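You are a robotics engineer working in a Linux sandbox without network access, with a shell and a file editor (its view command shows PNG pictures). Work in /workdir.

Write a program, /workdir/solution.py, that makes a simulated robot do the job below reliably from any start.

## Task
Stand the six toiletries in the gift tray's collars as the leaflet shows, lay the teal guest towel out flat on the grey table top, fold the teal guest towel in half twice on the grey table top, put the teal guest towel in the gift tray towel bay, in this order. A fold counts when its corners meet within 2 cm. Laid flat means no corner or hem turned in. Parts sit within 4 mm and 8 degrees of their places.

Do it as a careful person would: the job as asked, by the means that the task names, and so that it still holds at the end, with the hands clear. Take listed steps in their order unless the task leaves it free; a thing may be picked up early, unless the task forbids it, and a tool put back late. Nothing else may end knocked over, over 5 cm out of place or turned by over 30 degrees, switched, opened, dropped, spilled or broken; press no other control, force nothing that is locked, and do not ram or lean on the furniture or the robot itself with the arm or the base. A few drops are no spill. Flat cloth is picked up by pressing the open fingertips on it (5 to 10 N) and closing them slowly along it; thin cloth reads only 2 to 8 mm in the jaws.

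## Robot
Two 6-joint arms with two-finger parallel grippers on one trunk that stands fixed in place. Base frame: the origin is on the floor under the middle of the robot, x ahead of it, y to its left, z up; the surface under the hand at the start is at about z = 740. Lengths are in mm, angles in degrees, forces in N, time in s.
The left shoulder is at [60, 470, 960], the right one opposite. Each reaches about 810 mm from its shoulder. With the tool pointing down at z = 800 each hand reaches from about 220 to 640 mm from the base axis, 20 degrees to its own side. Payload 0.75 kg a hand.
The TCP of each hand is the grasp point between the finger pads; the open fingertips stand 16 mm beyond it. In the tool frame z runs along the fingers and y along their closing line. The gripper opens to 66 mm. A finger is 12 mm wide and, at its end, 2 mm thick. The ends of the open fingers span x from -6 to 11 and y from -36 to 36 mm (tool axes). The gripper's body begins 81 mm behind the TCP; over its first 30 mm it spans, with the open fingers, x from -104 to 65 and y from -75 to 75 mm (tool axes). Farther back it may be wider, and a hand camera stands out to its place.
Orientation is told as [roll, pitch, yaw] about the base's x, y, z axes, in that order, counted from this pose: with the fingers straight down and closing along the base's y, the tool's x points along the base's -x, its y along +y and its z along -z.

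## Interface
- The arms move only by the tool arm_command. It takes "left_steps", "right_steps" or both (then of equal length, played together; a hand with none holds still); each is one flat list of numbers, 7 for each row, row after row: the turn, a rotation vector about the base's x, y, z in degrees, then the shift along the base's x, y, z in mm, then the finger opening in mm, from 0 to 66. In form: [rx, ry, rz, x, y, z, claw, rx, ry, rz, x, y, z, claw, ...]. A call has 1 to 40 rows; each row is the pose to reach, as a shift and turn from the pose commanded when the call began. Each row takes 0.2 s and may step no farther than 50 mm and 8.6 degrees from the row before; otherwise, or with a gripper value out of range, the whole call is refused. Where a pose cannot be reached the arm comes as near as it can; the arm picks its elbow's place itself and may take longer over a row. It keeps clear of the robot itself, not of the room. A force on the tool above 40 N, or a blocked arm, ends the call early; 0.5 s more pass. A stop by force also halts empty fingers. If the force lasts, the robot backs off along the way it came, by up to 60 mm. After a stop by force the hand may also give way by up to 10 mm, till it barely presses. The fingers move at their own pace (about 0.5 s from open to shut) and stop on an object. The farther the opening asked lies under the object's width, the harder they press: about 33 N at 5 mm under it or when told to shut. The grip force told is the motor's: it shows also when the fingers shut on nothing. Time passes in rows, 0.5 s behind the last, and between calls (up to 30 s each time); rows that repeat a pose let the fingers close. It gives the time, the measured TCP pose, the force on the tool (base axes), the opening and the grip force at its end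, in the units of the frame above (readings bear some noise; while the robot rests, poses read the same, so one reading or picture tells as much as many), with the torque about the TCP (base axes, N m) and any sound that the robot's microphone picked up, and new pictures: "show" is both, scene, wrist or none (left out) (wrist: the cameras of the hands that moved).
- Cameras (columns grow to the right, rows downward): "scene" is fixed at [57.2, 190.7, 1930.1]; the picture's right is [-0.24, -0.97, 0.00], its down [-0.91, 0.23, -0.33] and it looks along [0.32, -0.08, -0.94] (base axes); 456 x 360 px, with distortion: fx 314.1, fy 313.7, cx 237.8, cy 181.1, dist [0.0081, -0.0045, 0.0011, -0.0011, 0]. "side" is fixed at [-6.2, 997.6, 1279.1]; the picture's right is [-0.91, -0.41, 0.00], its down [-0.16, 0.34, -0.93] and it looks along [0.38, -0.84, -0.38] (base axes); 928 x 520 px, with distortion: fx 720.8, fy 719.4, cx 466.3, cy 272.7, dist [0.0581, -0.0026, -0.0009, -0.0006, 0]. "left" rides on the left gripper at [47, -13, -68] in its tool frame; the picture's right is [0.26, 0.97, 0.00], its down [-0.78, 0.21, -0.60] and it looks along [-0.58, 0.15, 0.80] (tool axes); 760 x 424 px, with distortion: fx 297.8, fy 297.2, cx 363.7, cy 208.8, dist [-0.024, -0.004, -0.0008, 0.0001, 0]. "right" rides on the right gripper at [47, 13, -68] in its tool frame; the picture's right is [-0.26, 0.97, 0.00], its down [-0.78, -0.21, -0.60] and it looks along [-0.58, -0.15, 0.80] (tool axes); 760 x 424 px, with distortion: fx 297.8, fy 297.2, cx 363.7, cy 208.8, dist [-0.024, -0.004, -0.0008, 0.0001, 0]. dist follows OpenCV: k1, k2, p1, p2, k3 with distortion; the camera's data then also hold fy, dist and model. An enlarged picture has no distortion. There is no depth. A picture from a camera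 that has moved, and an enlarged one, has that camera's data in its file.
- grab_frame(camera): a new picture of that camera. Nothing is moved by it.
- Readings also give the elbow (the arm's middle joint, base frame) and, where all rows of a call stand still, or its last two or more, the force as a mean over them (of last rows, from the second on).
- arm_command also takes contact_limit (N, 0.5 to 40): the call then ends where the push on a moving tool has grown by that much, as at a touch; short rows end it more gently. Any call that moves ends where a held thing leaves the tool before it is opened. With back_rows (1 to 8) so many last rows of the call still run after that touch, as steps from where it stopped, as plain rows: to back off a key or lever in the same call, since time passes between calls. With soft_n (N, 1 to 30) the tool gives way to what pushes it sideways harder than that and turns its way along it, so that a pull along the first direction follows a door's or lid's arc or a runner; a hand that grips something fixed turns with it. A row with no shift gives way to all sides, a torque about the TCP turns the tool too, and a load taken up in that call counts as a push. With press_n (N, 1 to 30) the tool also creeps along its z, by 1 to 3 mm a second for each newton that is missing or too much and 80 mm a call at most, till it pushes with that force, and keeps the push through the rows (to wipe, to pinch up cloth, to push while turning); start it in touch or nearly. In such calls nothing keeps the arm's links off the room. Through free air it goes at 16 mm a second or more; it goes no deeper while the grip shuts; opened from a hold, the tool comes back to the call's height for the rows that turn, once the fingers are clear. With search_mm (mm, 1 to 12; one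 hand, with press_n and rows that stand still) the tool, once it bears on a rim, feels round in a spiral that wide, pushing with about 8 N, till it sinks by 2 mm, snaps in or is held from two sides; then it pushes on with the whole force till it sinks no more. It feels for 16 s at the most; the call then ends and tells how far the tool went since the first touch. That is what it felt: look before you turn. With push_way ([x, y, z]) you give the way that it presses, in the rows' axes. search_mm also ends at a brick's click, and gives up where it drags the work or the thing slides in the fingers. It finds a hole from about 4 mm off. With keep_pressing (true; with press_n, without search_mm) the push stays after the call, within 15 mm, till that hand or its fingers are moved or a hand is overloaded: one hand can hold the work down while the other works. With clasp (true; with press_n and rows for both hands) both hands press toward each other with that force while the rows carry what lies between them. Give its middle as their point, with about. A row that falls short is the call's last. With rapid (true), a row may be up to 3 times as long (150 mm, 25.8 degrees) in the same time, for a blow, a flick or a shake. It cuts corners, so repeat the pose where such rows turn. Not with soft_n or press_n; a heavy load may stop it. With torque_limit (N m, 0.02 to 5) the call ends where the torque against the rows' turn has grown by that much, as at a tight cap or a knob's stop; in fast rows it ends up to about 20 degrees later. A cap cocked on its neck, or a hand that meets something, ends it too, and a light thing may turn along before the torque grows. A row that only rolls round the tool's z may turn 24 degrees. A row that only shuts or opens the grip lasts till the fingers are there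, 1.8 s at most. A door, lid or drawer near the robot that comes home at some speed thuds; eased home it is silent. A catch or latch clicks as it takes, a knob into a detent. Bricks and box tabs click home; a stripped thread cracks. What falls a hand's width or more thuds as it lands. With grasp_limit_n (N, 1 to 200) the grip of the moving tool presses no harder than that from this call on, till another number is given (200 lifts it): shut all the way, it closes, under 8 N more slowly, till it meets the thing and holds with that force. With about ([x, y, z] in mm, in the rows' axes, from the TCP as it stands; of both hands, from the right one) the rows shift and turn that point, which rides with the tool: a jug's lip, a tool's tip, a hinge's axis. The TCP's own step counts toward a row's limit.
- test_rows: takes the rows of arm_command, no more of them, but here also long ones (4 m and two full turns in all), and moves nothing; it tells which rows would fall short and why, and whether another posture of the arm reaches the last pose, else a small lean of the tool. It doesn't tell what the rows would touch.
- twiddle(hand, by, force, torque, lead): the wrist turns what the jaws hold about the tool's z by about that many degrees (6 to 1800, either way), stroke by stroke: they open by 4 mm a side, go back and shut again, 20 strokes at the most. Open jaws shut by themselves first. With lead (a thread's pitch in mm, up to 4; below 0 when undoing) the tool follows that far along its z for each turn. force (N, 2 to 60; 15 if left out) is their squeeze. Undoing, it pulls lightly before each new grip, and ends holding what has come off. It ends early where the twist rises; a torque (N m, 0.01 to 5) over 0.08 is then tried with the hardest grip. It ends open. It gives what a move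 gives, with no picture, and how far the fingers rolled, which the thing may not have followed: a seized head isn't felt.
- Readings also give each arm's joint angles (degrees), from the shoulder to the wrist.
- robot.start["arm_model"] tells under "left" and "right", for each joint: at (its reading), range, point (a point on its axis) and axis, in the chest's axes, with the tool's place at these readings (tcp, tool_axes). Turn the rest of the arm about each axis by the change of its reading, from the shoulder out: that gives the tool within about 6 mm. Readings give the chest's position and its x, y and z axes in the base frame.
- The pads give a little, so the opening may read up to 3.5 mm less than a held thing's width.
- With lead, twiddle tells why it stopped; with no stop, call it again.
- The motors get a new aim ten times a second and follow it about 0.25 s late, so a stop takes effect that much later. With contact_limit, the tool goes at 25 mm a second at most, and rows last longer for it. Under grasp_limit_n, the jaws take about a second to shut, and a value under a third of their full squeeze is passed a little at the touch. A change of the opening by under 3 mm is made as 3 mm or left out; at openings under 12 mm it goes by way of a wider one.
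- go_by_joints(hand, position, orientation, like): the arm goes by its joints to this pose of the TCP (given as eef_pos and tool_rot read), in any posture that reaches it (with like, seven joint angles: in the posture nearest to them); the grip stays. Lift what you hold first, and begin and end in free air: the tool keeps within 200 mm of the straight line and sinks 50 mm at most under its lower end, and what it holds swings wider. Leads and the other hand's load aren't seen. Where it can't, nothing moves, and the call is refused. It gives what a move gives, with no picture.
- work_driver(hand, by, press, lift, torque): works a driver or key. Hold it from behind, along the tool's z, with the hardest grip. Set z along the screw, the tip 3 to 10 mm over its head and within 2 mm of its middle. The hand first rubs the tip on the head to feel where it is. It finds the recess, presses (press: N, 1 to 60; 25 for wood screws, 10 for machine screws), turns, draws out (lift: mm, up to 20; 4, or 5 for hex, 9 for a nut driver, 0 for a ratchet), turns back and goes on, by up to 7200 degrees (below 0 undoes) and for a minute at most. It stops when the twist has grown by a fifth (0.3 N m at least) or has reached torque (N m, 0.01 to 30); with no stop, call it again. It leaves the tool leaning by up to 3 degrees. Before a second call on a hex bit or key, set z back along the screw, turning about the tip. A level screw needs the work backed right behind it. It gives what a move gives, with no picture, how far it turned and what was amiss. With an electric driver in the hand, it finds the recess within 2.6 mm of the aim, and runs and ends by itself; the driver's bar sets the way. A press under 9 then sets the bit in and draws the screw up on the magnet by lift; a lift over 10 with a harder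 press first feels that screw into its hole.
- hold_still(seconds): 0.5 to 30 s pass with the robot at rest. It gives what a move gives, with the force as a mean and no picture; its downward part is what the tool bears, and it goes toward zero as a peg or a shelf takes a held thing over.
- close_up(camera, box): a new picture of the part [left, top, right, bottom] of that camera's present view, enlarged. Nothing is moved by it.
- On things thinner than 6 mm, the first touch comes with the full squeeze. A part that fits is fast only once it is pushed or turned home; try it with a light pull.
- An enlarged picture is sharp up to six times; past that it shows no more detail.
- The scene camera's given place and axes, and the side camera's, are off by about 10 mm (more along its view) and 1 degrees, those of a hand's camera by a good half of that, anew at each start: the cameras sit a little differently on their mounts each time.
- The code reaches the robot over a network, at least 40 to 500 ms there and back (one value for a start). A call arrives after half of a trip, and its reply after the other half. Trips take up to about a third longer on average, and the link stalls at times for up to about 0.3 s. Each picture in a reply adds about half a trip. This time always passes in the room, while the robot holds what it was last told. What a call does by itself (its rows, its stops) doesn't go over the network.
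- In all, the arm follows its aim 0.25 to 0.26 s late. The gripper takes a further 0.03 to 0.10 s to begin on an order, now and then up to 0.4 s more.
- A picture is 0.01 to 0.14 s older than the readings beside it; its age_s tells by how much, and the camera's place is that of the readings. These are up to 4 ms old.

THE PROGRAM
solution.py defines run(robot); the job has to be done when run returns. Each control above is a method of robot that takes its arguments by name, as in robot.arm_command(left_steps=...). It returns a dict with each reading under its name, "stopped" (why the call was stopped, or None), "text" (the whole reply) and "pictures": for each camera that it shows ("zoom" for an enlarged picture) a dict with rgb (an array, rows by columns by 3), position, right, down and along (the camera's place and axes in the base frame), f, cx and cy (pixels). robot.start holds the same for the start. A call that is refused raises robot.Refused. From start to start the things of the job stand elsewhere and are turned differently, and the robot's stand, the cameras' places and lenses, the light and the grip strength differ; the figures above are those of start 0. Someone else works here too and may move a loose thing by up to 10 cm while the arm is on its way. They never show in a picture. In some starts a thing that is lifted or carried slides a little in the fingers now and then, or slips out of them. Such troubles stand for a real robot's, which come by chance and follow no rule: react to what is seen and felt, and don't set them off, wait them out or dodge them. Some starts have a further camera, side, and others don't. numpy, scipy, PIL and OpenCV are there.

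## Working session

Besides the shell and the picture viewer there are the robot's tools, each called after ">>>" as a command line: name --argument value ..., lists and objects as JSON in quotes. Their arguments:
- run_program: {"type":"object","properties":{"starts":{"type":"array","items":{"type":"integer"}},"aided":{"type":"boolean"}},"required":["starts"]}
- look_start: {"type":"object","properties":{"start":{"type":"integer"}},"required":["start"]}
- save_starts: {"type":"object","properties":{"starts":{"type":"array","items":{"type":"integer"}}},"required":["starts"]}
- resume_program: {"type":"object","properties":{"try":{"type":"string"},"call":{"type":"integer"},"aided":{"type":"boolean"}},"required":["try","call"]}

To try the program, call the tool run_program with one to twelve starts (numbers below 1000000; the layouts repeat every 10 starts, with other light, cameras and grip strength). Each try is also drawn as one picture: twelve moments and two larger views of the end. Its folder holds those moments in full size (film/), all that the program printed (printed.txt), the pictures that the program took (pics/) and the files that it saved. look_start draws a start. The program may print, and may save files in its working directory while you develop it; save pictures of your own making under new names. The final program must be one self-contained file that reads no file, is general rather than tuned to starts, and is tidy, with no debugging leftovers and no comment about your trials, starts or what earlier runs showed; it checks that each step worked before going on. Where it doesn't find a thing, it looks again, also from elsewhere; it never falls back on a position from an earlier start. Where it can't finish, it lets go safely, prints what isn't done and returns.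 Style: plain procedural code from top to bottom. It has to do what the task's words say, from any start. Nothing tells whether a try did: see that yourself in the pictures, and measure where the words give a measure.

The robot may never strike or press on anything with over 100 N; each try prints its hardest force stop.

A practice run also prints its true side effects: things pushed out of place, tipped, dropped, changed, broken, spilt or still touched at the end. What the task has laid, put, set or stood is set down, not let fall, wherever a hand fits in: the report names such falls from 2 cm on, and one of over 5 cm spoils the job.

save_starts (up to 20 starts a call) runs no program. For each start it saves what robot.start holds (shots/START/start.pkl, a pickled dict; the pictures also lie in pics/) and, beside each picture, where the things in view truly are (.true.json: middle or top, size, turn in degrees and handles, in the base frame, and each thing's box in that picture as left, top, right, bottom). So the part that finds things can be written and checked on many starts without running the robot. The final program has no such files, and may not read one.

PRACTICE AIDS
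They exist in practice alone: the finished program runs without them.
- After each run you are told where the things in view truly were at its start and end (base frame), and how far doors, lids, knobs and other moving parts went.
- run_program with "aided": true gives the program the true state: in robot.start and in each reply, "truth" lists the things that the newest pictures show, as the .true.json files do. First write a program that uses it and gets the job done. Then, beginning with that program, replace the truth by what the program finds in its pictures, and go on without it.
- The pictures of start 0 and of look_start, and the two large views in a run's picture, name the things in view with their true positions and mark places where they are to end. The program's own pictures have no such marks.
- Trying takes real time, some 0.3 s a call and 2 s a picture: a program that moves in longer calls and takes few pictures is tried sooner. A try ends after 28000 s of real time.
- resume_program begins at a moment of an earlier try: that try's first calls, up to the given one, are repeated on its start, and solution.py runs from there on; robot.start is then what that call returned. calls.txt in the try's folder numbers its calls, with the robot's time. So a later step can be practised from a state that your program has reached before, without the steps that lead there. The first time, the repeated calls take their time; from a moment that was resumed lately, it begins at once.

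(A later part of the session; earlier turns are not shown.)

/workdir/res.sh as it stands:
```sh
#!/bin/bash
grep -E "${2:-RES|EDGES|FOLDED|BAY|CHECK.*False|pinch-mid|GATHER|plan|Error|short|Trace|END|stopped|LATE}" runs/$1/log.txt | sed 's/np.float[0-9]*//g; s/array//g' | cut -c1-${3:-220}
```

```bash
cd /workdir && cat src/h_cloth.py src/i_hold.py
```

```text
# ---------------------------------------------------------------- the towel's outline

TOWEL, PLY = (292.0, 351.0), 6.0


def outline_of(cloth, low, cell):
    """Points 2 mm apart around a map's patch, anticlockwise."""
    contour = max(cv2.findContours(cloth.astype(np.uint8), cv2.RETR_EXTERNAL, cv2.CHAIN_APPROX_NONE)[0], key=len)
    loop = low + cell * contour[:, 0, ::-1]
    loop = (np.roll(loop, 1, axis=0) + loop + np.roll(loop, -1, axis=0)) / 3
    loop = np.r_[loop, loop[:1]]
    way = np.r_[0, np.cumsum(np.linalg.norm(np.diff(loop, axis=0), axis=1))]
    marks = np.arange(0, way[-1], 2.0)
    return np.c_[np.interp(marks, way, loop[:, 0]), np.interp(marks, way, loop[:, 1]), np.full(len(marks), TABLE)]


def area_of(loop):
    """The share of the whole towel's area that the outline holds."""
    return cv2.contourArea(loop[:, :2].astype(np.float32)) / np.prod(TOWEL)


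def spot_on(loop, point, inward, reach=28):
    """The outline's spot nearest to the point, with the direction inward and that many points of the rim either side."""
    rim = np.roll(loop, reach - np.linalg.norm(loop - point, axis=1).argmin(), axis=0)[:2 * reach + 1]
    return dict(point=rim[reach], inward=inward, rim=rim - rim[reach])


def moved(spot, shift, inward):
    """A spot beside this one that is known by the same rim."""
    return dict(point=spot["point"] + shift, inward=inward, rim=spot["rim"] - shift)


def sharpened(vertex):
    """The vertex as the crossing of the two straight hems beside it, if it is a square corner."""
    arms = vertex["rim"][20::-1], vertex["rim"][36:]
    (a, b), (along_a, along_b) = (arm.mean(0) for arm in arms), (unit(arm[-7:].mean(0) - arm[:7].mean(0)) for arm in arms)
    sine = np.cross(along_b, along_a)[2]
    shift = a + along_a * np.cross(along_b, b - a)[2] / max(sine, 0.1)
    if sine < 0.93 or length(shift) > 11:
        return dict(vertex, square=False)
    steps = np.arange(0.0, 57, 2)[:, None]
    return dict(vertex, square=True, point=vertex["point"] + shift, rim=np.r_[along_a * steps[:0:-1], along_b * steps])


def vertices(loop, bluntest=150):
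    """The outline's convex spots, each also with its index and its angle."""
    ahead, behind = (np.roll(loop, shift, axis=0) - loop for shift in (-18, 18))
    angles = np.degrees(np.arctan2(np.cross(ahead, behind)[:, 2], np.sum(ahead * behind, 1))) % 360
    least = np.min([np.roll(angles, shift) for shift in range(-12, 13)], axis=0)
    return [sharpened(dict(spot_on(loop, loop[i], unit(unit(ahead[i]) + unit(behind[i]))), index=i, angle=angles[i]))
            for i in np.flatnonzero((angles == least) & (angles < bluntest))]


def hems_of(loop):
    """The straight stretches of the outline between two vertices, each with its ends, direction, length and bulge."""
    corners, hems = vertices(loop), []
    for first, last in zip(corners, corners[1:] + corners[:1]):
        run = np.roll(loop, -first["index"], axis=0)[:(last["index"] - first["index"]) % len(loop) + 1]
        span = last["point"] - first["point"]
        hem = dict(ends=(first, last), middle=run[len(run) // 2], along=unit(span), inward=np.cross(Z, unit(span)),
                   length=length(span), bulge=np.abs(np.cross(run - first["point"], unit(span))[:, 2]).max())
        if hem["bulge"] < 22 and hem["length"] > 90:
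            hems.append(hem)
    return hems


def oblong(loop):
    """The near, right, far and left hem, if the outline has four straight ones with square corners; else None."""
    hems = hems_of(loop)
    if len(hems) != 4 or not all(end["square"] for hem in hems for end in hem["ends"]):
        return None
    first = int(np.argmax([hem["inward"][0] for hem in hems]))
    return hems[first:] + hems[:first]


def shade(views, points, inward):
    """How much darker it is just outside the points than just inside them, as at a ply's edge that faces a camera."""
    darker = []
    for view in views:
        green = np.where(behind_fingers(view), np.nan, view["rgb"][..., 1]).astype(np.float32)
        outside, inside = (sample(green, project(view, points + offset * inward)) for offset in (-3, 6))
        darker.append(np.nan_to_num(1 - outside / (inside + 1)))
    return np.max(darker, axis=0)


def stand_off(middle):
    """Open both hands and take them high up on either side of the point, looking at it."""
    for hand in HANDS:
        S["arm"][hand]["claw"] = 66.0
    move({hand: [raised(hand_pose(hand), 880)] for hand in HANDS}, pace=42)
    for hand in HANDS if middle[1] > 0 else HANDS[::-1]:
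        y = np.clip(middle[1], -120, 150) + SIDE[hand] * 290
        travel(hand, (np.array([np.clip(middle[0] - 60, 290, 330), y, 1130]), attitude(-SIDE[hand] * 88, 10)), pace=42)


def survey_towel(plies=1):
    """Both hands' views of the towel, which lies in that many plies, and its outline."""
    for _ in range(3):
        stand_off(S["towel"])
        views = [look(hand) for hand in HANDS]
        cloth = towel_map(views, TABLE + PLY * plies / 2, 2.0)
        if cloth.sum() < 1000:
            cloth = towel_map([look("scene")], TABLE + PLY, 2.0)
            if cloth.sum() < 1000:
                break
            views = []
        last, S["towel"] = S["towel"], at(MAP_LOW + 2.0 * np.argwhere(cloth).mean(0), TABLE)
        if views and length(S["towel"] - last) < 110:
            return views, outline_of(cloth, MAP_LOW, 2.0)
    raise GiveUp("the towel is nowhere to be seen")


# ---------------------------------------------------------------- holding cloth

ANY_WAY = block((0, 180), (0, -15, 15, -30, 30, -45, 45), (-30, -15, 0, 15, 30, 42))  # facing, askew and tilt of a pinch
ACROSS = block((-90, 90), np.arange(-40, 41, 10), (-15, 0, 15, 25, 33, 40))
ALONG = block((0, 180), (0,), np.arange(-35, 43, 7))  # pinches whose fingers close along a hem
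SQUARE_ON = block((-90, 90), (0,), (0, -10, 10))  # pinches whose fingers close across it


def sight_vertex(hand, vertex, z):
    """Where the hand's camera has the vertex from close by; None if it is not there."""
    view, rim = look(hand), vertex["rim"]
    teal = np.minimum(tint(view["rgb"], TEAL, 2.0), 0.09) + np.where(behind_fingers(view), np.nan, 0).astype(np.float32)
    along = unit(rim[6:] - rim[:-6])
    pose, share, _ = fit_edges(view, (at(vertex["point"], z), np.eye(3)),
                               lambda _: [(teal, 0.02, rim[3:-3], along, np.cross(along, Z))],
                               (16, 10, 6, 4), [0.05, 0.05, 3, 12, 12, 0.05], within=3)
    return at(pose[0], TABLE) if share > 0.4 else None


def yaw_of(hand):
    """Where the hand would face if it stood upright, counted on from where its arm points."""
    point, axes = hand_pose(hand)
    lean = np.cross(axes[:, 2], -Z)
    axes = turn(unit(lean) * np.degrees(np.arccos(-axes[2, 2]))) @ axes
    return facing(hand, point) + wrap(bearing(-axes[:, 0]) - facing(hand, point))


def leaning(hand, point, yaw, points):
    """The pose at the point, facing yaw, that leans no more than reach and room ask for."""
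    outward, best = heading(facing(hand, point)), (-np.inf, None)
    for lean in range(0, 76, 5):
        for way in (outward, -X, X) if lean else (X,):
            pose = point, turn(np.cross(way, Z) * lean) @ attitude(yaw)
            margin = min(slack(hand, pose) - 10, trunk_gap(hand, pose) - 5, clearance(pose, hand_boxes(None, 10), points) - 12)
            best = max(best, (margin, pose), key=lambda entry: entry[0])
        if best[0] > 0:
            break
    return best[1]


def over(pose, height=70):
    """The pose from which the hand sees the spot that it is to pinch."""
    return pose[0] + height * Z + (0.2 * height) * unit(pose[1][:, 0] * [1, 1, 0]), pose[1]


def pinches(hand, vertex, inset, ways=ANY_WAY, dip=0):
    """The poses in which the hand can pinch the cloth that far in from the vertex, as (cost, pose), the best first."""
    point, found = at(vertex["point"] + inset * vertex["inward"], TABLE + PLY), []
    points = np.r_[obstacles(heap=False), other_hand(hand)]
    for about, askew, tilt in ways:
        pose = point, turn(np.cross(vertex["inward"], Z) * dip) @ attitude(bearing(vertex["inward"]) + about + askew, tilt)
        spare = min(slack(hand, pose), slack(hand, over(pose)))
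        if spare > 4 and min(trunk_gap(hand, pose), trunk_gap(hand, over(pose))) > 0:
            room = min(clearance(here, hand_boxes(None, 66), points) for here in (pose, over(pose)))
            if room > 5:
                found.append((abs(askew) / 15 + abs(tilt) / 20 + abs(read_joints(hand, pose)[5]) / 90
                              + max(0, 10 - spare) / 4 + max(0, 20 - room) / 8, pose))
    return sorted(found, key=lambda entry: entry[0])


def hands_apart(poses):
    """The gap between the two hands at these poses."""
    return clearance(poses["left"], hand_boxes(None, 66), placed(poses["right"], PALM_SKIN))


def two_pinches(pair, *how):
    """The best poses for the left and the right hand on these two vertices, as (cost, poses); None if there are none."""
    options = [(a[0] + b[0], dict(left=a[1], right=b[1]))
               for b in pinches("right", pair["right"], *how)[:12] for a in pinches("left", pair["left"], *how)[:12]]
    for cost, poses in sorted(options, key=lambda entry: entry[0]):
        if hands_apart(poses) > 25 and hands_apart({hand: over(pose) for hand, pose in poses.items()}) > 15:
            return cost, poses
    return None


def best_pair(pairs, *how):
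    """Of these (cost, spot, spot), the pair that the hands can best pinch, as (poses, spots); None if there is none."""
    best = np.inf, None
    for cost, *spots in sorted(pairs, key=lambda entry: entry[0]):
        pair = dict(zip(HANDS, sorted(spots, key=lambda spot: -spot["point"][1])))
        found = cost < best[0] and two_pinches(pair, *how)
        if found and cost + found[0] < best[0]:
            best = cost + found[0], (found[1], pair)
    return best[1]


def together(*stages, **options):
    """Take the hands through these stages, each of which has a pose for each hand; go on if cloth slips from one."""
    for _ in range(3):
        stopped = move({hand: [stage[hand] for stage in stages] for hand in stages[0]}, **options)
        if "held thing" not in (stopped or ""):
            break
        gaps = [sum(length(pose[0] - hand_pose(hand)[0]) for hand, pose in stage.items()) for stage in stages]
        stages = stages[int(np.argmin(gaps)):]


def has_cloth(hand):
    return S["arm"][hand]["claw"] == 0 and opening(hand) > 1.0


def along_jaws(hand, way):
    """The part of a level direction that lies along the fingers' closing line."""
    line = unit(hand_pose(hand)[1][:, 1] * [1, 1, 0])
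    return line * (line @ unit(way * [1, 1, 0]))


def press(slides, widths, push):
    """Press the fingertips on the cloth while they go through these openings and each hand follows them along its slide."""
    command(press_n=push, push_way=[0, 0, -1], **{hand + "_steps": [
        float(v) for width in widths for v in (0, 0, 0, *slide * (widths[0] - width) / 2, width)] for hand, slide in slides.items()})


def come_down(goals, gape, plies, push):
    """Set the fingertips, that far apart, on that many plies."""
    for hand in goals:
        S["arm"][hand]["claw"] = gape
    above = {hand: (point + (10 + PLY * plies) * Z, axes) for hand, (point, axes) in goals.items()}
    together(above, pace=16)
    settle(above, within=2.5, tries=2)
    together(goals, pace=6)
    press({hand: 0 * X for hand in goals}, [gape] * 5, push)


def touch_cloth(goals, spots, gape, plies):
    """Look again at each hand's spot and press the open fingertips on the cloth there. Gives for each hand how far
    from its spot the inner finger is, or None if the cloth is not there."""
    for hand in HANDS:
        if hand not in goals and not has_cloth(hand):
            park(hand)
    try:
        for hand, pose in goals.items():
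            S["arm"][hand]["claw"] = 66.0
            travel(hand, over(pose), pace=42)
    except GiveUp:
        return None
    seen = {hand: sight_vertex(hand, spots[hand], TABLE + PLY * (plies - 0.5)) for hand in goals}
    if any(point is None for point in seen.values()):
        return None
    come_down({hand: (point + seen[hand] - spots[hand]["point"] + 3 * (plies - 1) * Z, axes)
               for hand, (point, axes) in goals.items()}, gape, plies, 7 + (plies > 1))
    offsets = {}
    for hand in goals:
        tip = hand_pose(hand)[0]
        close = sight_vertex(hand, dict(spots[hand], point=seen[hand]), tip[2] + PLY * plies / 3)
        offsets[hand] = tip + gape / 2 * unit(along_jaws(hand, spots[hand]["inward"])) - (seen[hand] if close is None else close)
    return offsets


def gather(slides, push):
    """Close the pressed fingertips along the cloth; tells whether all these hands caught it, and if not, lets go."""
    press(slides, [*np.linspace(S["arm"][next(iter(slides))]["claw"], 0, 9), 0], push)
    set_claws({hand: 0 for hand in slides})
    for hand in slides:
        S["arm"][hand]["lag"] = np.zeros(6)
    if all(has_cloth(hand) for hand in slides):
        return True
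    release({hand: -slide for hand, slide in slides.items()})
    return False


def pinch(goals, spots, gape=40.0, plies=1):
    """Pinch the cloth up at each hand's spot. On several plies, and toward another hand, the inner finger stays
    where it is and pins the cloth. Gives how far from its spot that finger pressed, or None if nothing was caught."""
    offsets = touch_cloth(goals, spots, gape, plies)
    middle = np.mean([point for point, _ in goals.values()], axis=0)
    slides = {hand: spots[hand]["inward"] if plies > 1 else along_jaws(hand, middle - goals[hand][0]) for hand in goals}
    return offsets if offsets and gather(slides, 7 + (plies > 1)) else None


def choose_place():
    """Settle the flat towel's lane and the x of its near hem, so that the right hand can best reach its far hem."""
    places = []
    for y, near, _ in block(np.arange(100, 161, 15), np.maximum((230, 221, 212), S["near edge"] + 12), (0,)):
        spots = [dict(point=np.array([near + TOWEL[0] + farther, y + aside - 150, TABLE]), inward=-X)
                 for farther, aside in ((-8, 0), (0, 0), (10, -8), (10, 8))]
        costs = [min([cost for cost, _ in pinches("right", spot, 8, ACROSS)] + [15]) for spot in spots]
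        places.append((np.mean(costs) - near / 15, y, near))
    S["place"] = min(places)[1:]


def sweep(paths, spin=0.0, **options):
    """Take the fingertips, which hold cloth, through these points, and turn the hands by spin as far as they can."""
    points, poses = obstacles(heap=False), {}
    corners = {hand: [hand_pose(hand)[0], *path] for hand, path in paths.items()}
    counts = np.max([np.linalg.norm(np.diff(path, axis=0), axis=1) for path in corners.values()], axis=0) // 60 + 1
    for hand, path in corners.items():
        spots = np.concatenate([np.linspace(a, b, int(count) + 1)[1:] for a, b, count in zip(path, path[1:], counts)])
        ahead = facing(hand, path[-1])
        yaws = np.linspace(yaw_of(hand), np.clip(yaw_of(hand) + spin, ahead - 145, ahead + 145), len(spots) + 1)[1:]
        poses[hand] = [leaning(hand, spot, yaw, points) for spot, yaw in zip(spots, yaws)]
    together(*(dict(zip(poses, stage)) for stage in zip(*poses.values())), **options)


def release(ways, comb=0, height=70):
    """Open the hands, each shifting its way so that the finger behind stays where it is. Let that finger comb
    the hem out by that many mm, and lift the hands off."""
    together(*({hand: shifted(hand, (4.5 * way + 0.7 * Z) * row) for hand, way in ways.items()} for row in range(1, 5)),
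             widen=10.5)
    if comb:
        together({hand: shifted(hand, comb * way + 4 * Z) for hand, way in ways.items()}, pace=8)
    together({hand: shifted(hand, height * Z) for hand in ways}, pace=15)


def abreast(gap, *stages):
    """Paths for both hands, that far apart on either side of the towel's lane, through these (x, height)."""
    return {hand: [np.array([x, S["place"][0] + SIDE[hand] * gap / 2, TABLE + height]) for x, height in stages]
            for hand in HANDS}


def lift_abreast(gap, height):
    """Lift the cloth that both hands hold over the lane, turning them about their middle; tells whether both kept it."""
    left, right = (hand_pose(hand)[0] + 110 * Z for hand in HANDS)
    (y, near), middle, span = S["place"], (left + right) / 2, left - right
    spin, shift = 90 - bearing(span), np.array([near + 110, y, TABLE + height]) - middle
    change = gap * heading(bearing(span)) - span
    sweep({hand: [middle + share * shift + SIDE[hand] * turn(Z * spin * share) @ (span + share * change) / 2
                  for share in (0, 0.25, 0.5, 0.75, 1)] for hand in HANDS}, spin, pace=26)
    return all(has_cloth(hand) for hand in HANDS)


def spread_out(gap, away):
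    """Lift the cloth that both hands hold and draw it down on the table, away from the robot or toward it.
    Tells whether both hands kept it to the end."""
    y, near = S["place"]
    if away:
        start, end = near - 5, near + 278
        way = (start + 50, 220), (end - 30, 50)
    else:
        start, end = near + 302, near + 19
        way = (start - 85, 227), (end + 35, 50)
    if not lift_abreast(gap - 12, 360):
        return False
    sweep(abreast(gap, (start, 300), (start, 268)), pace=22, rest=5)
    if not all(has_cloth(hand) for hand in HANDS):
        return False
    sweep(abreast(gap, *way, (end, 12)), pace=30)
    release({hand: along_jaws(hand, SIDE[hand] * Y) for hand in HANDS})
    S.update(towel=np.array([near + 150, y, TABLE]), laid=end)
    return True
```

```bash
cd /workdir && cat src/j_flat.py src/a_motion.py
```

```text
# ---------------------------------------------------------------- laying the towel flat

def hang(hand):
    """Lift the towel by the spot that the hand holds until it hangs free before the other hand's camera;
    gives how far it reaches down."""
    here, other = hand_pose(hand)[0], OTHER[hand]
    top = np.array([S["place"][1] + 100, 60 - 60 * SIDE[hand], TABLE + 480])
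    S["arm"][other]["claw"] = 66.0
    travel(other, (at(top - 330 * SIDE[hand] * Y, TABLE + 210), attitude(90 * SIDE[hand], 15)), pace=42)
    sweep({hand: [at(here, max(here[2], TABLE + 130)), at((here + top) / 2, TABLE + 440), top]}, pace=26, rest=5)
    view, S["towel"] = look(other), at(top, TABLE)
    depths = np.arange(230.0, 476, 3)
    plane = hand_pose(hand)[0] + block(np.arange(-110, 111, 3), (0,), -depths).reshape(-1, len(depths), 3)
    widths = (sample(tint(view["rgb"], TEAL, 2.0), project(view, plane)) > 0.035).sum(0)
    return depths[widths > 1].max(initial=230)


def lay_tail(hand, reach):
    """Lower the hanging towel to the hand's side, so that its lowest corner trails on the table."""
    top, aside = hand_pose(hand)[0], SIDE[hand] * Y
    sweep({hand: [at(top, TABLE + reach + 25), at(top + 120 * aside, TABLE + reach - 30),
                  at(top + 250 * aside, TABLE + max(reach - 150, 110))]}, pace=24)


def take_tail(hand):
    """Pinch the tip of the tail that lies before the hand; tells whether it was caught."""
    cloth = towel_map([look(hand)], TABLE + PLY / 2, 2.0)
    tips = vertices(outline_of(cloth, MAP_LOW, 2.0), 165) if cloth.sum() > 500 else []
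    for tip in sorted(tips, key=lambda tip: tip["angle"] / 4 - SIDE[hand] * tip["point"][1])[:1]:
        for _, pose in pinches(hand, tip, 18)[:1]:
            return bool(pinch({hand: pose}, {hand: tip}))
    return False


def spread_diagonal(hand):
    """Pass the towel from hand to hand, each taking the corner that hangs lowest, until they hold two
    opposite corners; then spread it, doubled along that diagonal."""
    for turn_number in range(6):
        reach = hang(hand)
        if not has_cloth(hand):
            return
        lay_tail(hand, reach)
        if not has_cloth(hand) or not take_tail(OTHER[hand]):
            continue
        if reach < 405 - 10 * turn_number:
            lift_abreast(min(reach - 50, 250), 400)
        elif spread_out(min(reach - 45, 390), True):
            return
        hand = OTHER[hand] if has_cloth(OTHER[hand]) else hand
    put_down(hand)


def put_down(hand):
    """Lower what the hand holds of the towel to the table, and let go."""
    y, near = S["place"]
    S["towel"] = np.array([near + 130, y - 50, TABLE])
    sweep({hand: [at(S["towel"], max(hand_pose(hand)[0][2], TABLE + 150)), S["towel"] + 45 * Z]}, pace=20)
    release({hand: np.zeros(3)})


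def take_anywhere(loop):
    """Pinch the towel at the sharpest vertex that a hand can reach, or farther in where it may lie in plies."""
    inset = 42 if len(hems_of(loop)) > 2 and area_of(loop) < 0.6 else S["dice"].uniform(20, 30)
    options = [(cost + vertex["angle"] / 15 + S["dice"].uniform(0, 2), hand, vertex, pose)
               for vertex in vertices(loop, 165) for hand in HANDS for cost, pose in pinches(hand, vertex, inset)[:1]]
    for _, hand, vertex, pose in sorted(options, key=lambda option: option[0])[:1]:
        pinch({hand: pose}, {hand: vertex})


def upper_hem(views, loop):
    """Where the towel lies doubled along a diagonal, a pair of spots on the long hem of the upper ply. That hem
    shows as a dark line from one end of the diagonal across the lower ply."""
    gaps = np.linalg.norm(loop[:, None] - loop, axis=2)
    tips, polygon = loop[list(np.unravel_index(gaps.argmax(), gaps.shape))], loop[:, :2].astype(np.float32)
    if gaps.max() < 400:
        return []
    ways, lines = np.arange(60.0, 356, 5), []
    for end, far_end in (tips, tips[::-1]):
        side = np.sign(np.cross(far_end - end, loop.mean(0) - end)[2])
        for angle, offset, _ in block(np.arange(28, 58), np.arange(-21, 40, 3), (0,)):
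            along = heading(bearing(far_end - end) + side * angle)
            inward = -side * np.cross(Z, along)
            lines.append((at(end + offset * inward, TABLE + 1.5 * PLY), along, inward))
    starts, alongs, inwards = (np.array(part)[:, None] for part in zip(*lines))
    points = starts + alongs * ways[:, None]
    depth = np.array([cv2.pointPolygonTest(polygon, (x, y), True) for x, y in points[:, ::4, :2].reshape(-1, 2)])
    depth = np.repeat(depth.reshape(len(lines), -1), 4, axis=1)[:, :len(ways)]
    dark = np.clip(shade(views, points, inwards) - 0.08, 0, 0.12) * np.where(depth > 14, 1, 0.3 * (depth > -8))
    best = dark.sum(1).argmax()
    start, along, inward = lines[best]
    last = ways[dark[best] > 0].max(initial=0)
    spots = []
    for way in (max(55, ways[(dark[best] > 0) & (depth[best] > -8)].min(initial=0) - 10), last - 25):
        point = at(start + way * along, TABLE)
        spot = spot_on(loop, point, inward, 36)
        spots.append(moved(spot, point - spot["point"], inward))
    return [(0, *spots)] if length(spots[0]["point"] - spots[1]["point"]) > 170 else []


def hem_pairs(loop, hem):
    """Pairs of spots near the ends of a hem, with how much less good they are than its corners."""
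    first, last = (end["point"] for end in hem["ends"])
    return [(a + b, spot_on(loop, first + (29 + 24 * a) * hem["along"], hem["inward"]),
             spot_on(loop, last - (29 + 24 * b) * hem["along"], hem["inward"]))
            for a in range(3) for b in range(3) if hem["length"] - 24 * (a + b) > 255]


def long_hems(loop):
    """Pairs of spots on the long hems; the hem that was held last is the likeliest to be turned in."""
    return [(cost + abs(TOWEL[1] - hem["length"]) / 15 + hem["bulge"] / 8 + 2 * (abs(hem["middle"][0] - S["laid"]) < 80)
             + 3 * abs(hem["along"][0]) + S["dice"].uniform(0, 1.5), a, b)
            for hem in hems_of(loop) for cost, a, b in hem_pairs(loop, hem) if np.ptp(loop @ hem["along"]) > TOWEL[1] - 28]


def spread_hem(poses, spots):
    """Pinch a hem with both hands, anew where one has caught a second ply, and spread the towel by it."""
    if not pinch(poses, spots):
        return False
    for _ in range(2):
        thick = [hand for hand in HANDS if opening(hand) > 6.2]
        if thick:
            goals = {hand: (at(hand_pose(hand)[0] + 7 * heading(S["dice"].uniform(0, 360)), TABLE + 1.5 * PLY), hand_pose(hand)[1])
                     for hand in thick}
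            release({hand: 0 * X for hand in thick}, height=15)
            come_down(goals, 30.0, 2, 7)
            if not gather({hand: 0 * X for hand in thick}, 7):
                return False
    span = hand_pose("left")[0] - hand_pose("right")[0]
    spread_out(length(span), np.cross(span, spots["left"]["inward"])[2] > 0)
    return True


def midway(loop, hem):
    """The spot in the middle of a hem, known by that hem and both its corners."""
    point = (hem["ends"][0]["point"] + hem["ends"][1]["point"]) / 2
    spot = spot_on(loop, point, hem["inward"], int(hem["length"] / 4) + 20)
    return moved(spot, ((point - spot["point"]) @ hem["along"]) * hem["along"], hem["inward"])


def side_hold(loop, hems):
    """The poses in which the hands can pinch the middles of the left and the right hem; None if there are none."""
    found = two_pinches(dict(left=midway(loop, hems[3]), right=midway(loop, hems[1])), 18, ALONG)
    return found and found[1]


def lies_flat(loop, hems):
    """Whether these four hems are those of the whole towel, lying as the folds need it."""
    y, near = S["place"]
    corners = np.array([hem["ends"][0]["point"] for hem in hems])
    return (all(abs(hem["length"] - size) < 16 and hem["bulge"] < 12 for hem, size in zip(hems, TOWEL[::-1] * 2))
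            and hems[0]["inward"][0] > 0.97 and corners[:, 0].min() > near - 22 and abs(corners[:, 1].mean() - y) < 45
            and side_hold(loop, hems))


def lay_flat(least):
    """Spread the towel, at least that often, until it lies flat; gives its outline and its hems."""
    passes, doubled = 0, False
    for attempt in range(40):
        views, loop = survey_towel()
        hems = oblong(loop)
        if attempt >= least and hems and lies_flat(loop, hems):
            return loop, hems
        pairs = long_hems(loop) if area_of(loop) > 0.68 else upper_hem(views, loop) if doubled else []
        hold = passes < 5 and best_pair(pairs, 18)
        passes = passes + 1 if hold else 0
        if not hold:
            take_anywhere(loop)
        elif spread_hem(*hold):
            doubled = False
        for hand in [hand for hand in HANDS if has_cloth(hand)][:1]:
            spread_diagonal(hand)
            passes, doubled = 0, True
    raise GiveUp("the towel does not come to lie flat")
"""Pack the gift tray: six toiletries into their collars, then the towel spread, folded and laid in.

Lengths are in mm and angles in degrees, in the base frame. A pose is a pair (point, axes).
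A hand's pose is that of the point midway between its fingertips.
"""
import cv2
import numpy as np
from scipy.optimize import least_squares
from scipy.spatial import ConvexHull

HANDS = ("left", "right")
SIDE = {"left": 1, "right": -1}
OTHER = {"left": "right", "right": "left"}
TABLE = 740.0
X, Y, Z = np.eye(3)
S = {}  # all that is measured during the job


class GiveUp(Exception):
    """A step that did not work, however it was tried."""


# ---------------------------------------------------------------- geometry

def turn(vector):
    return cv2.Rodrigues(np.radians(np.asarray(vector, float)))[0]


def turn_of(axes):
    return np.degrees(cv2.Rodrigues(axes)[0].ravel())


def length(v):
    return float(np.linalg.norm(v))


def unit(v):
    return v / (np.linalg.norm(v, axis=-1, keepdims=True) + 1e-9)


def wrap(angle, period=360):
    return (angle + period / 2) % period - period / 2


def bearing(v):
    return float(np.degrees(np.arctan2(v[1], v[0])))


def heading(yaw):
    return turn(Z * yaw)[:, 0]


def at(point, z):
    return np.array([point[0], point[1], z], float)


def chain(a, b):
    """The pose b, given in the frame a, in the frame that a is given in."""
    return a[0] + a[1] @ b[0], a[1] @ b[1]


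def inverse(pose):
    return -pose[1].T @ pose[0], pose[1].T


def placed(pose, points):
    return pose[0] + points @ pose[1].T


def nudged(pose, step):
    """The pose turned about its own point by step[:3] and shifted by step[3:]."""
    return pose[0] + step[3:], turn(step[:3]) @ pose[1]


def step_between(a, b):
    return np.r_[turn_of(b[1] @ a[1].T), b[0] - a[0]]


def attitude(yaw, tilt=0.0, roll=0.0):
    """Tool axes of a hand that faces yaw, its fingers leaning forward from straight down by tilt."""
    return turn(Z * yaw) @ turn(-Y * tilt) @ turn(X * roll) @ np.diag([-1.0, 1.0, -1.0])


# ---------------------------------------------------------------- the arms

TIP = 16.0  # from the TCP to the fingertips
PAD_MIDDLE = 2.0 * X  # the pads lie a little beside the tool's axis
FOREARM_TO_TOOL = np.array([[0.0, 0, 1], [0, 1, 0], [-1, 0, 0]])
JOINT_LOW = np.array([-170, -88, -76, -170, 15, -170])
JOINT_HIGH = np.array([170, 78, 75, 170, 123, 170])
FRICTION_LAG = np.array([0.27, 0.56, 0.49, 0.15, 0.14, 0.32])  # how far a moving joint trails its aim


def set_up_arms(robot):
    S.update(robot=robot, reply=robot.start, arm={}, held={})
    chest = np.array(robot.start["chest position"])
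    for hand in HANDS:
        model = robot.start["arm_model"][hand]
        shoulder, elbow, wrist = (np.array(model["point"][i]) for i in (1, 3, 5))
        S["arm"][hand] = dict(
            shoulder=chest + shoulder,
            links=(length(elbow - shoulder), length(wrist - elbow), length(model["tcp"] - wrist) + TIP),
            offsets=np.zeros(6), lag=np.zeros(6), claw=66.0)


def forward(hand, q):
    """The hand's pose at these joint angles."""
    arm = S["arm"][hand]
    upper, fore, tool = arm["links"]
    waist = turn(Z * q[0])
    forearm = waist @ turn(Y * (q[1] + q[2]))
    axes = forearm @ turn(X * q[3]) @ turn(Y * q[4]) @ turn(X * q[5]) @ FOREARM_TO_TOOL
    elbow = arm["shoulder"] + upper * (waist @ turn(Y * q[1]))[:, 2]
    return elbow + fore * forearm[:, 0] + tool * axes[:, 2], axes


def joints(hand, pose):
    """The joint angles that give the pose, or that come nearest to it."""
    arm = S["arm"][hand]
    upper, fore, tool = arm["links"]
    wrist = pose[0] - tool * pose[1][:, 2] - arm["shoulder"]
    span = length(wrist)
    at_shoulder = np.degrees(np.arccos(np.clip((upper**2 + span**2 - fore**2) / (2 * upper * span), -1, 1)))
    at_elbow = np.degrees(np.arccos(np.clip((upper**2 + fore**2 - span**2) / (2 * upper * fore), -1, 1)))
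    q = [bearing(wrist), bearing([wrist[2], length(wrist[:2])]) - at_shoulder, 90 - at_elbow]
    m = (turn(Z * q[0]) @ turn(Y * (q[1] + q[2]))).T @ pose[1] @ FOREARM_TO_TOOL.T
    bend = np.degrees(np.arccos(np.clip(m[0, 0], -1, 1)))
    return np.array(q + [bearing([-m[2, 0], m[1, 0]]), bend, bearing([m[0, 2], m[0, 1]])])


def true_pose(hand, q):
    """Where the hand really is when its joints read q."""
    point, axes = forward(hand, q + S["arm"][hand]["offsets"])
    return point + axes @ PAD_MIDDLE, axes


def read_joints(hand, pose):
    """What the joints read when the hand really is at the pose."""
    return joints(hand, (pose[0] - pose[1] @ PAD_MIDDLE, pose[1])) - S["arm"][hand]["offsets"]


def slack(hand, pose):
    """How far the joints are from their nearest limit at the pose; negative if it is out of reach."""
    q = read_joints(hand, pose)
    return float(min((q - JOINT_LOW).min(), (JOINT_HIGH - q).min()))


def joints_now(hand):
    roll, pitch, yaw = S["reply"][hand + "_tool_rot"]
    axes = attitude(yaw, -pitch, roll)
    return joints(hand, (np.array(S["reply"][hand + "_eef_pos"]) + TIP * axes[:, 2], axes))


def hand_pose(hand):
    return true_pose(hand, joints_now(hand))


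def opening(hand):
    return S["reply"][hand + "_opening"]


def force(hand):
    return np.array(S["reply"][hand + "_ft_force"])


def command(**arguments):
    S["reply"] = S["robot"].arm_command(**arguments)
    return S["reply"]["stopped"]


def tcp_step(hand, q_from, q_to):
    """The turn and shift of a row that takes the joints from one reading to another."""
    (a, a_axes), (b, b_axes) = forward(hand, q_from), forward(hand, q_to)
    return step_between((a - TIP * a_axes[:, 2], a_axes), (b - TIP * b_axes[:, 2], b_axes))


def within_reach(hand, pose):
    """The pose, drawn toward the shoulder if the arm is too short for it."""
    upper, fore, tool = S["arm"][hand]["links"]
    wrist = pose[0] - tool * pose[1][:, 2] - S["arm"][hand]["shoulder"]
    return pose[0] - unit(wrist) * max(0, length(wrist) - 0.989 * (upper + fore)), pose[1]


def joint_track(hand, poses, counts):
    """Joint readings along straight lines through the poses, and each joint's lag on the way."""
    q, lag, start = joints_now(hand), S["arm"][hand]["lag"], hand_pose(hand)
    track = []
    for pose, count in zip(poses, counts):
        step = step_between(start, pose)
        for i in range(1, count + 1):
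            q_next = read_joints(hand, within_reach(hand, nudged(start, step * i / count)))
            moving = np.abs(q_next - q) > 0.04
            lag = np.where(moving, np.sign(q_next - q) * FRICTION_LAG, lag)
            q = np.where(moving, q_next, q)
            track.append((q_next, lag))
        start = pose
    return track


def eased(tracks, aims):
    """The tracks, with further rows wherever one would step farther than a row may."""
    result = {hand: [] for hand in tracks}
    for i in range(len(next(iter(tracks.values())))):
        steps = [tcp_step(hand, aims[hand], sum(track[i])) for hand, track in tracks.items()]
        parts = 1 + int(max(max(length(step[:3]) / 8.2, length(step[3:]) / 48) for step in steps))
        for hand, track in tracks.items():
            q, lag = track[i]
            result[hand] += [(aim - lag, lag) for aim in np.linspace(aims[hand], q + lag, parts + 1)[1:]]
        aims = {hand: sum(track[i]) for hand, track in tracks.items()}
    return result


def move(paths, pace=32.0, rest=0, widen=0.0, **options):
    """Take each hand through its list of poses, all in step, at pace mm a row, leading the aim by the joints'
    friction, while the fingers part by widen mm a row. Returns why the move was stopped, or None."""
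    spans = []
    for hand, poses in paths.items():
        steps = [step_between(a, b) for a, b in zip([hand_pose(hand)] + poses, poses)]
        spans.append([max(length(s[3:]) / pace, length(s[:3]) / min(6.0, 2 + pace / 5)) for s in steps])
    counts = np.maximum(np.ceil(np.max(spans, axis=0)), 1).astype(int)
    tracks = {hand: joint_track(hand, poses, counts) for hand, poses in paths.items()}
    aims = {hand: joints_now(hand) + S["arm"][hand]["lag"] for hand in paths}
    tracks = eased({hand: track + track[-1:] * rest for hand, track in tracks.items()}, aims)
    for first in range(0, len(next(iter(tracks.values()))), 40):
        rows, before = {}, {hand: joints_now(hand) for hand in paths}
        for hand, track in tracks.items():
            rows[hand + "_steps"] = []
            for q, lag in track[first:first + 40]:
                S["arm"][hand]["claw"] = np.clip(S["arm"][hand]["claw"] + widen, 0, 66)
                rows[hand + "_steps"] += [float(v) for v in (*tcp_step(hand, aims[hand], q + lag), S["arm"][hand]["claw"])]
        stopped = command(**rows, **options)
        for hand, track in tracks.items():
            q, lag = track[first:first + 40][-1]
            aims[hand] = q + lag
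            short = np.clip(q + lag - joints_now(hand), -FRICTION_LAG, FRICTION_LAG)
            far = np.abs(joints_now(hand) - before[hand]) > 0.15
            S["arm"][hand]["lag"] = np.zeros(6) if stopped else np.where(far, lag, short)
        if stopped:
            return stopped
    return None


def go(hand, *poses, **options):
    return move({hand: list(poses)}, **options)


def settle(goals, within=1.5, tries=4):
    """Correct the hands until they rest that near their goals; height counts for less."""
    for _ in range(tries):
        off = {hand: [goal] for hand, goal in goals.items()
               if length((step_between(hand_pose(hand), goal) * [1, 1, 1, 1, 1, 0.4])) > within}
        if not off or move(off, pace=10):
            return


def shifted(hand, shift):
    point, axes = hand_pose(hand)
    return point + shift, axes


def set_claws(openings, rows=2, **options):
    """Take the fingers to these openings, evenly over that many rows."""
    steps = {}
    for hand, width in openings.items():
        widths = [*np.linspace(min(66, max(0, opening(hand))), width, rows)[1:], width]
        steps[hand + "_steps"] = [float(v) for w in widths for v in (0, 0, 0, 0, 0, 0, w)]
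        S["arm"][hand]["claw"] = float(width)
    return command(**steps, **options)
```

```bash
cd /workdir && for r in 062 063 064 065 066 067 068 069 070 071 072; do echo "== $r"; ./res.sh ${r}_start11 'RES[0-9a-z]|pinch-mid|^\{|FOLDED' 150 | grep -v RESULT | cut -c1-130; done
```

```text
== 062
RES1 bottom-top [1. 2.] [-1.  3.]
RES2 44.6 [[-19, -6], [-19, -8], [24, 4], [13, 9]]
RES3 True 44.0 [[-19, 0], [-20, -1], [24, -4], [16, 5]] [-14.5 212.7  17.2]
== 063
{'offset': 22, 'gape': 60.0, 'caps': (0, 0, 14, 36, 52, 52), 'n': 2, 'target': (380, 90, -120)}
== 064
{'offset': 15, 'gape': 60.0, 'target': (370, 80, -120), 'stops': (2, 3, 5), 'course': [(-290, 168, 0), (-240, 148, 0), (-150, 128,
== 065
{'offset': 10, 'gape': 60.0, 'way': 1, 'pace': 20, 'legs': [[(0, 50, 0), (60, 70, 20), (150, 70, 36)], [(240, 70, 44)], [(290, 70,
== 066
{'aside': 55, 'gape': 54.0, 'bite': 32, 'height': 10, 'lean': 46, 'lean2': 50, 'drag': 290, 'allow': 0, 'land': 20, 'out': (45, 22
== 067
{'aside': 55, 'gape': 58.0, 'bite': 38, 'height': 10, 'lean': 46, 'lean2': 50, 'drag': 290, 'allow': 0, 'land': 20, 'out': (45, 22
== 068
{'offset': 10, 'gape': 60.0, 'target': (450, 500, -90), 'stops': (1, 2, 3, 4), 'course': [(-275, 180, 0), (-275, 60, 0), (-200, 26
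== 069
{'offset': 10, 'gape': 60.0, 'target': (450, 500, -90), 'stops': (1, 3, 4, 5), 'course': [(-275, 180, 0), (-275, 60, 0), (-240, 40
== 070
RES0 416 24 0.99 [[237, 315, 745], [218, -32, 745], [508, -51, 743], [530, 304, 744]]
FOLDED 1 True [ 6.4 11.7] 1.03 True
RES1 far-near [2. 3.] [4. 6.] z [743. 743. 749. 749.]
REShang spread 39.1 up [[0, -2, 36], [-1, -8, 36], [2, 24, 40], [0, -15, 56]] [0, 1, 3, 2] [('l', [376.0, 793.0, 946.0], 8.7)]
RESs2 spread 41.1 up [[-4, -8, -109], [2, -2, -108], [2, 25, -103], [0, -16, -90]] [1, 0, 3, 2] [('l', [376.0, 795.0, 801.0], 8.7)
RESs4 spread 26.4 up [[-6, -3, -98], [-2, 1, -93], [-1, -11, -85], [10, 13, -80]] [1, 0, 2, 3] [('l', [372.0, 699.0, 775.0], 8.5)]
RESs6 spread 20.2 up [[1, -14, 3], [-6, 4, 5], [-2, 6, 10], [8, 2, 17]] [2, 1, 0, 3] [('l', [376.0, 530.0, 769.0], 8.2)]
RESlaid spread 20.4 up [[2, -13, 3], [-6, 4, 5], [-2, 7, 10], [8, 3, 17]] [2, 1, 0, 3] [('l', [379.0, 59.0, 752.0], 8.5)]
FOLDED 2 True [ 7.8 16.4] 1.07 True
RES2 spread 19.4 up [[2, -13, 3], [-6, 4, 5], [-2, 6, 10], [8, 3, 17]] [2, 1, 0, 3] []
RESlaid spread 21.3 up [[0, -8, 9], [-6, 8, 13], [-2, 10, 18], [8, -8, 26]] [2, 1, 0, 3] [('r', [362.0, -328.0, 758.0], 7.9)]
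RES3 spread 20.5 up [[0, -10, 9], [-6, 8, 13], [-2, 10, 18], [8, -8, 26]] [2, 1, 0, 3] []
== 071
FOLDED 1 True [ 6.  10.6] 1.03 True
RES1 far-near [1. 2.] [-1.  3.] z [743. 743. 750. 749.]
   pinch-mid [('l', ([-78.5,  -1.7]))]
REShang spread 70.0 ABCD [[0, -32, 51], [0, -15, 42], [-1, 8, 43], [2, 38, 57]] [446.0, 802.0] [('l', [376.0, 793.0, 946.0], 8.5)]
RESlaid spread 17.7 ABCD [[2, -8, 3], [-2, 6, 9], [-6, 8, 14], [6, -6, 20]] [456.0, 216.0] [('l', [377.0, 59.0, 752.0], 7.3)]
FOLDED 2 True [ 8.  17.8] 1.07 True
RES2 spread 17.7 ABCD [[2, -8, 3], [-2, 6, 8], [-6, 8, 14], [6, -6, 20]] [460.0, 226.0] []
RESdown spread 17.7 ABCD [[2, -8, 3], [-2, 6, 8], [-6, 8, 14], [6, -6, 20]] [460.0, 226.0] [('r', [388.0, 61.0, 752.0], 62.4)]
RESrolled spread 18.4 ABCD [[1, -8, 3], [-3, 6, 8], [-6, 8, 14], [7, -6, 20]] [460.0, 230.0] [('r', [396.0, 80.0, 751.0], 24.3)]
RESscooped spread 17.7 ABCD [[2, -8, 3], [-3, 6, 8], [-6, 7, 14], [7, -5, 20]] [459.0, 239.0] [('r', [400.0, 93.0, 750.0], 9.2)]
RESy260 spread 20.1 ABCD [[1, -8, 3], [-1, 7, 9], [-4, 9, 14], [5, -9, 20]] [448.0, 141.0] [('r', [358.0, 6.0, 777.0], 8.4)]
RESy120 spread 20.2 ABCD [[2, -7, 3], [-2, 7, 9], [-5, 9, 14], [6, -8, 20]] [448.0, 10.0] [('r', [372.0, -123.0, 801.0], 8.2)]
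RESy10 spread 23.3 ABCD [[2, -3, 34], [-2, 8, 40], [-6, 8, 46], [6, -12, 52]] [444.0, -104.0] [('r', [369.0, -232.0, 796.0], 8.2)]
RESlaid spread 24.6 ABCD [[1, -5, 9], [-3, 8, 15], [-5, 10, 20], [6, -12, 27]] [443.0, -176.0] [('r', [371.0, -329.0, 766.0], 8.2)
RES3 spread 24.6 ABCD [[1, -5, 9], [-3, 8, 15], [-5, 10, 20], [6, -12, 27]] [443.0, -176.0] []
== 072
{'L': 120, 'offset': 20, 'gape': 60.0, 'target': (385, -10, -90)}
FOLDED 1 True [ 6.  11.1] 1.03 True
RES1 far-near [1. 2.] [-1.  3.] z [743. 743. 750. 749.]
   pinch-mid [('l', ([-68.2,   3.1]))]
REShang spread 66.4 ABCD [[3, -29, 62], [9, -12, 55], [-8, 5, 51], [-4, 37, 62]] [456.0, 804.0] [('l', [386.0, 794.0, 945.0], 8.8)
REShang spread 69.0 ABCD [[-1, -31, 63], [7, -14, 56], [-7, 6, 51], [0, 38, 61]] [457.0, 794.0] [('l', [386.0, 794.0, 945.0], 8.8)
RESstraight spread 20.8 ABCD [[4, -6, 3], [6, 1, 9], [-13, 6, 13], [4, 0, 19]] [448.0, 144.0] [('l', [390.0, -2.0, 755.0], 7.9)]
REShang spread 20.8 ABCD [[4, -6, 3], [6, 0, 9], [-13, 6, 13], [4, -1, 19]] [448.0, 144.0] [('l', [390.0, -2.0, 755.0], 7.9)]
REShalf spread 21.1 ABCD [[-6, -4, 3], [1, -6, 9], [5, 14, 13], [0, -3, 19]] [413.0, 57.0] [('l', [262.0, 105.0, 756.0], 7.6)]
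REShang spread 21.1 ABCD [[-6, -4, 3], [1, -6, 9], [5, 14, 13], [0, -3, 19]] [413.0, 57.0] [('l', [262.0, 105.0, 756.0], 7.6)]
RESlaid spread 22.2 ABCD [[-5, 7, 3], [-6, -1, 9], [13, -6, 13], [-3, -1, 19]] [334.0, 85.0] [('l', [381.0, 230.0, 752.0], 7.5)]
FOLDED 2 True [ 8.3 11.1] 1.03 False
RES2 spread 21.6 ABCD [[-5, 7, 3], [-6, -1, 9], [13, -5, 13], [-3, -1, 19]] [337.0, 63.0] []
RES3 spread 21.6 ABCD [[-5, 7, 3], [-6, -1, 9], [13, -5, 13], [-3, -1, 19]] [337.0, 63.0] []
```

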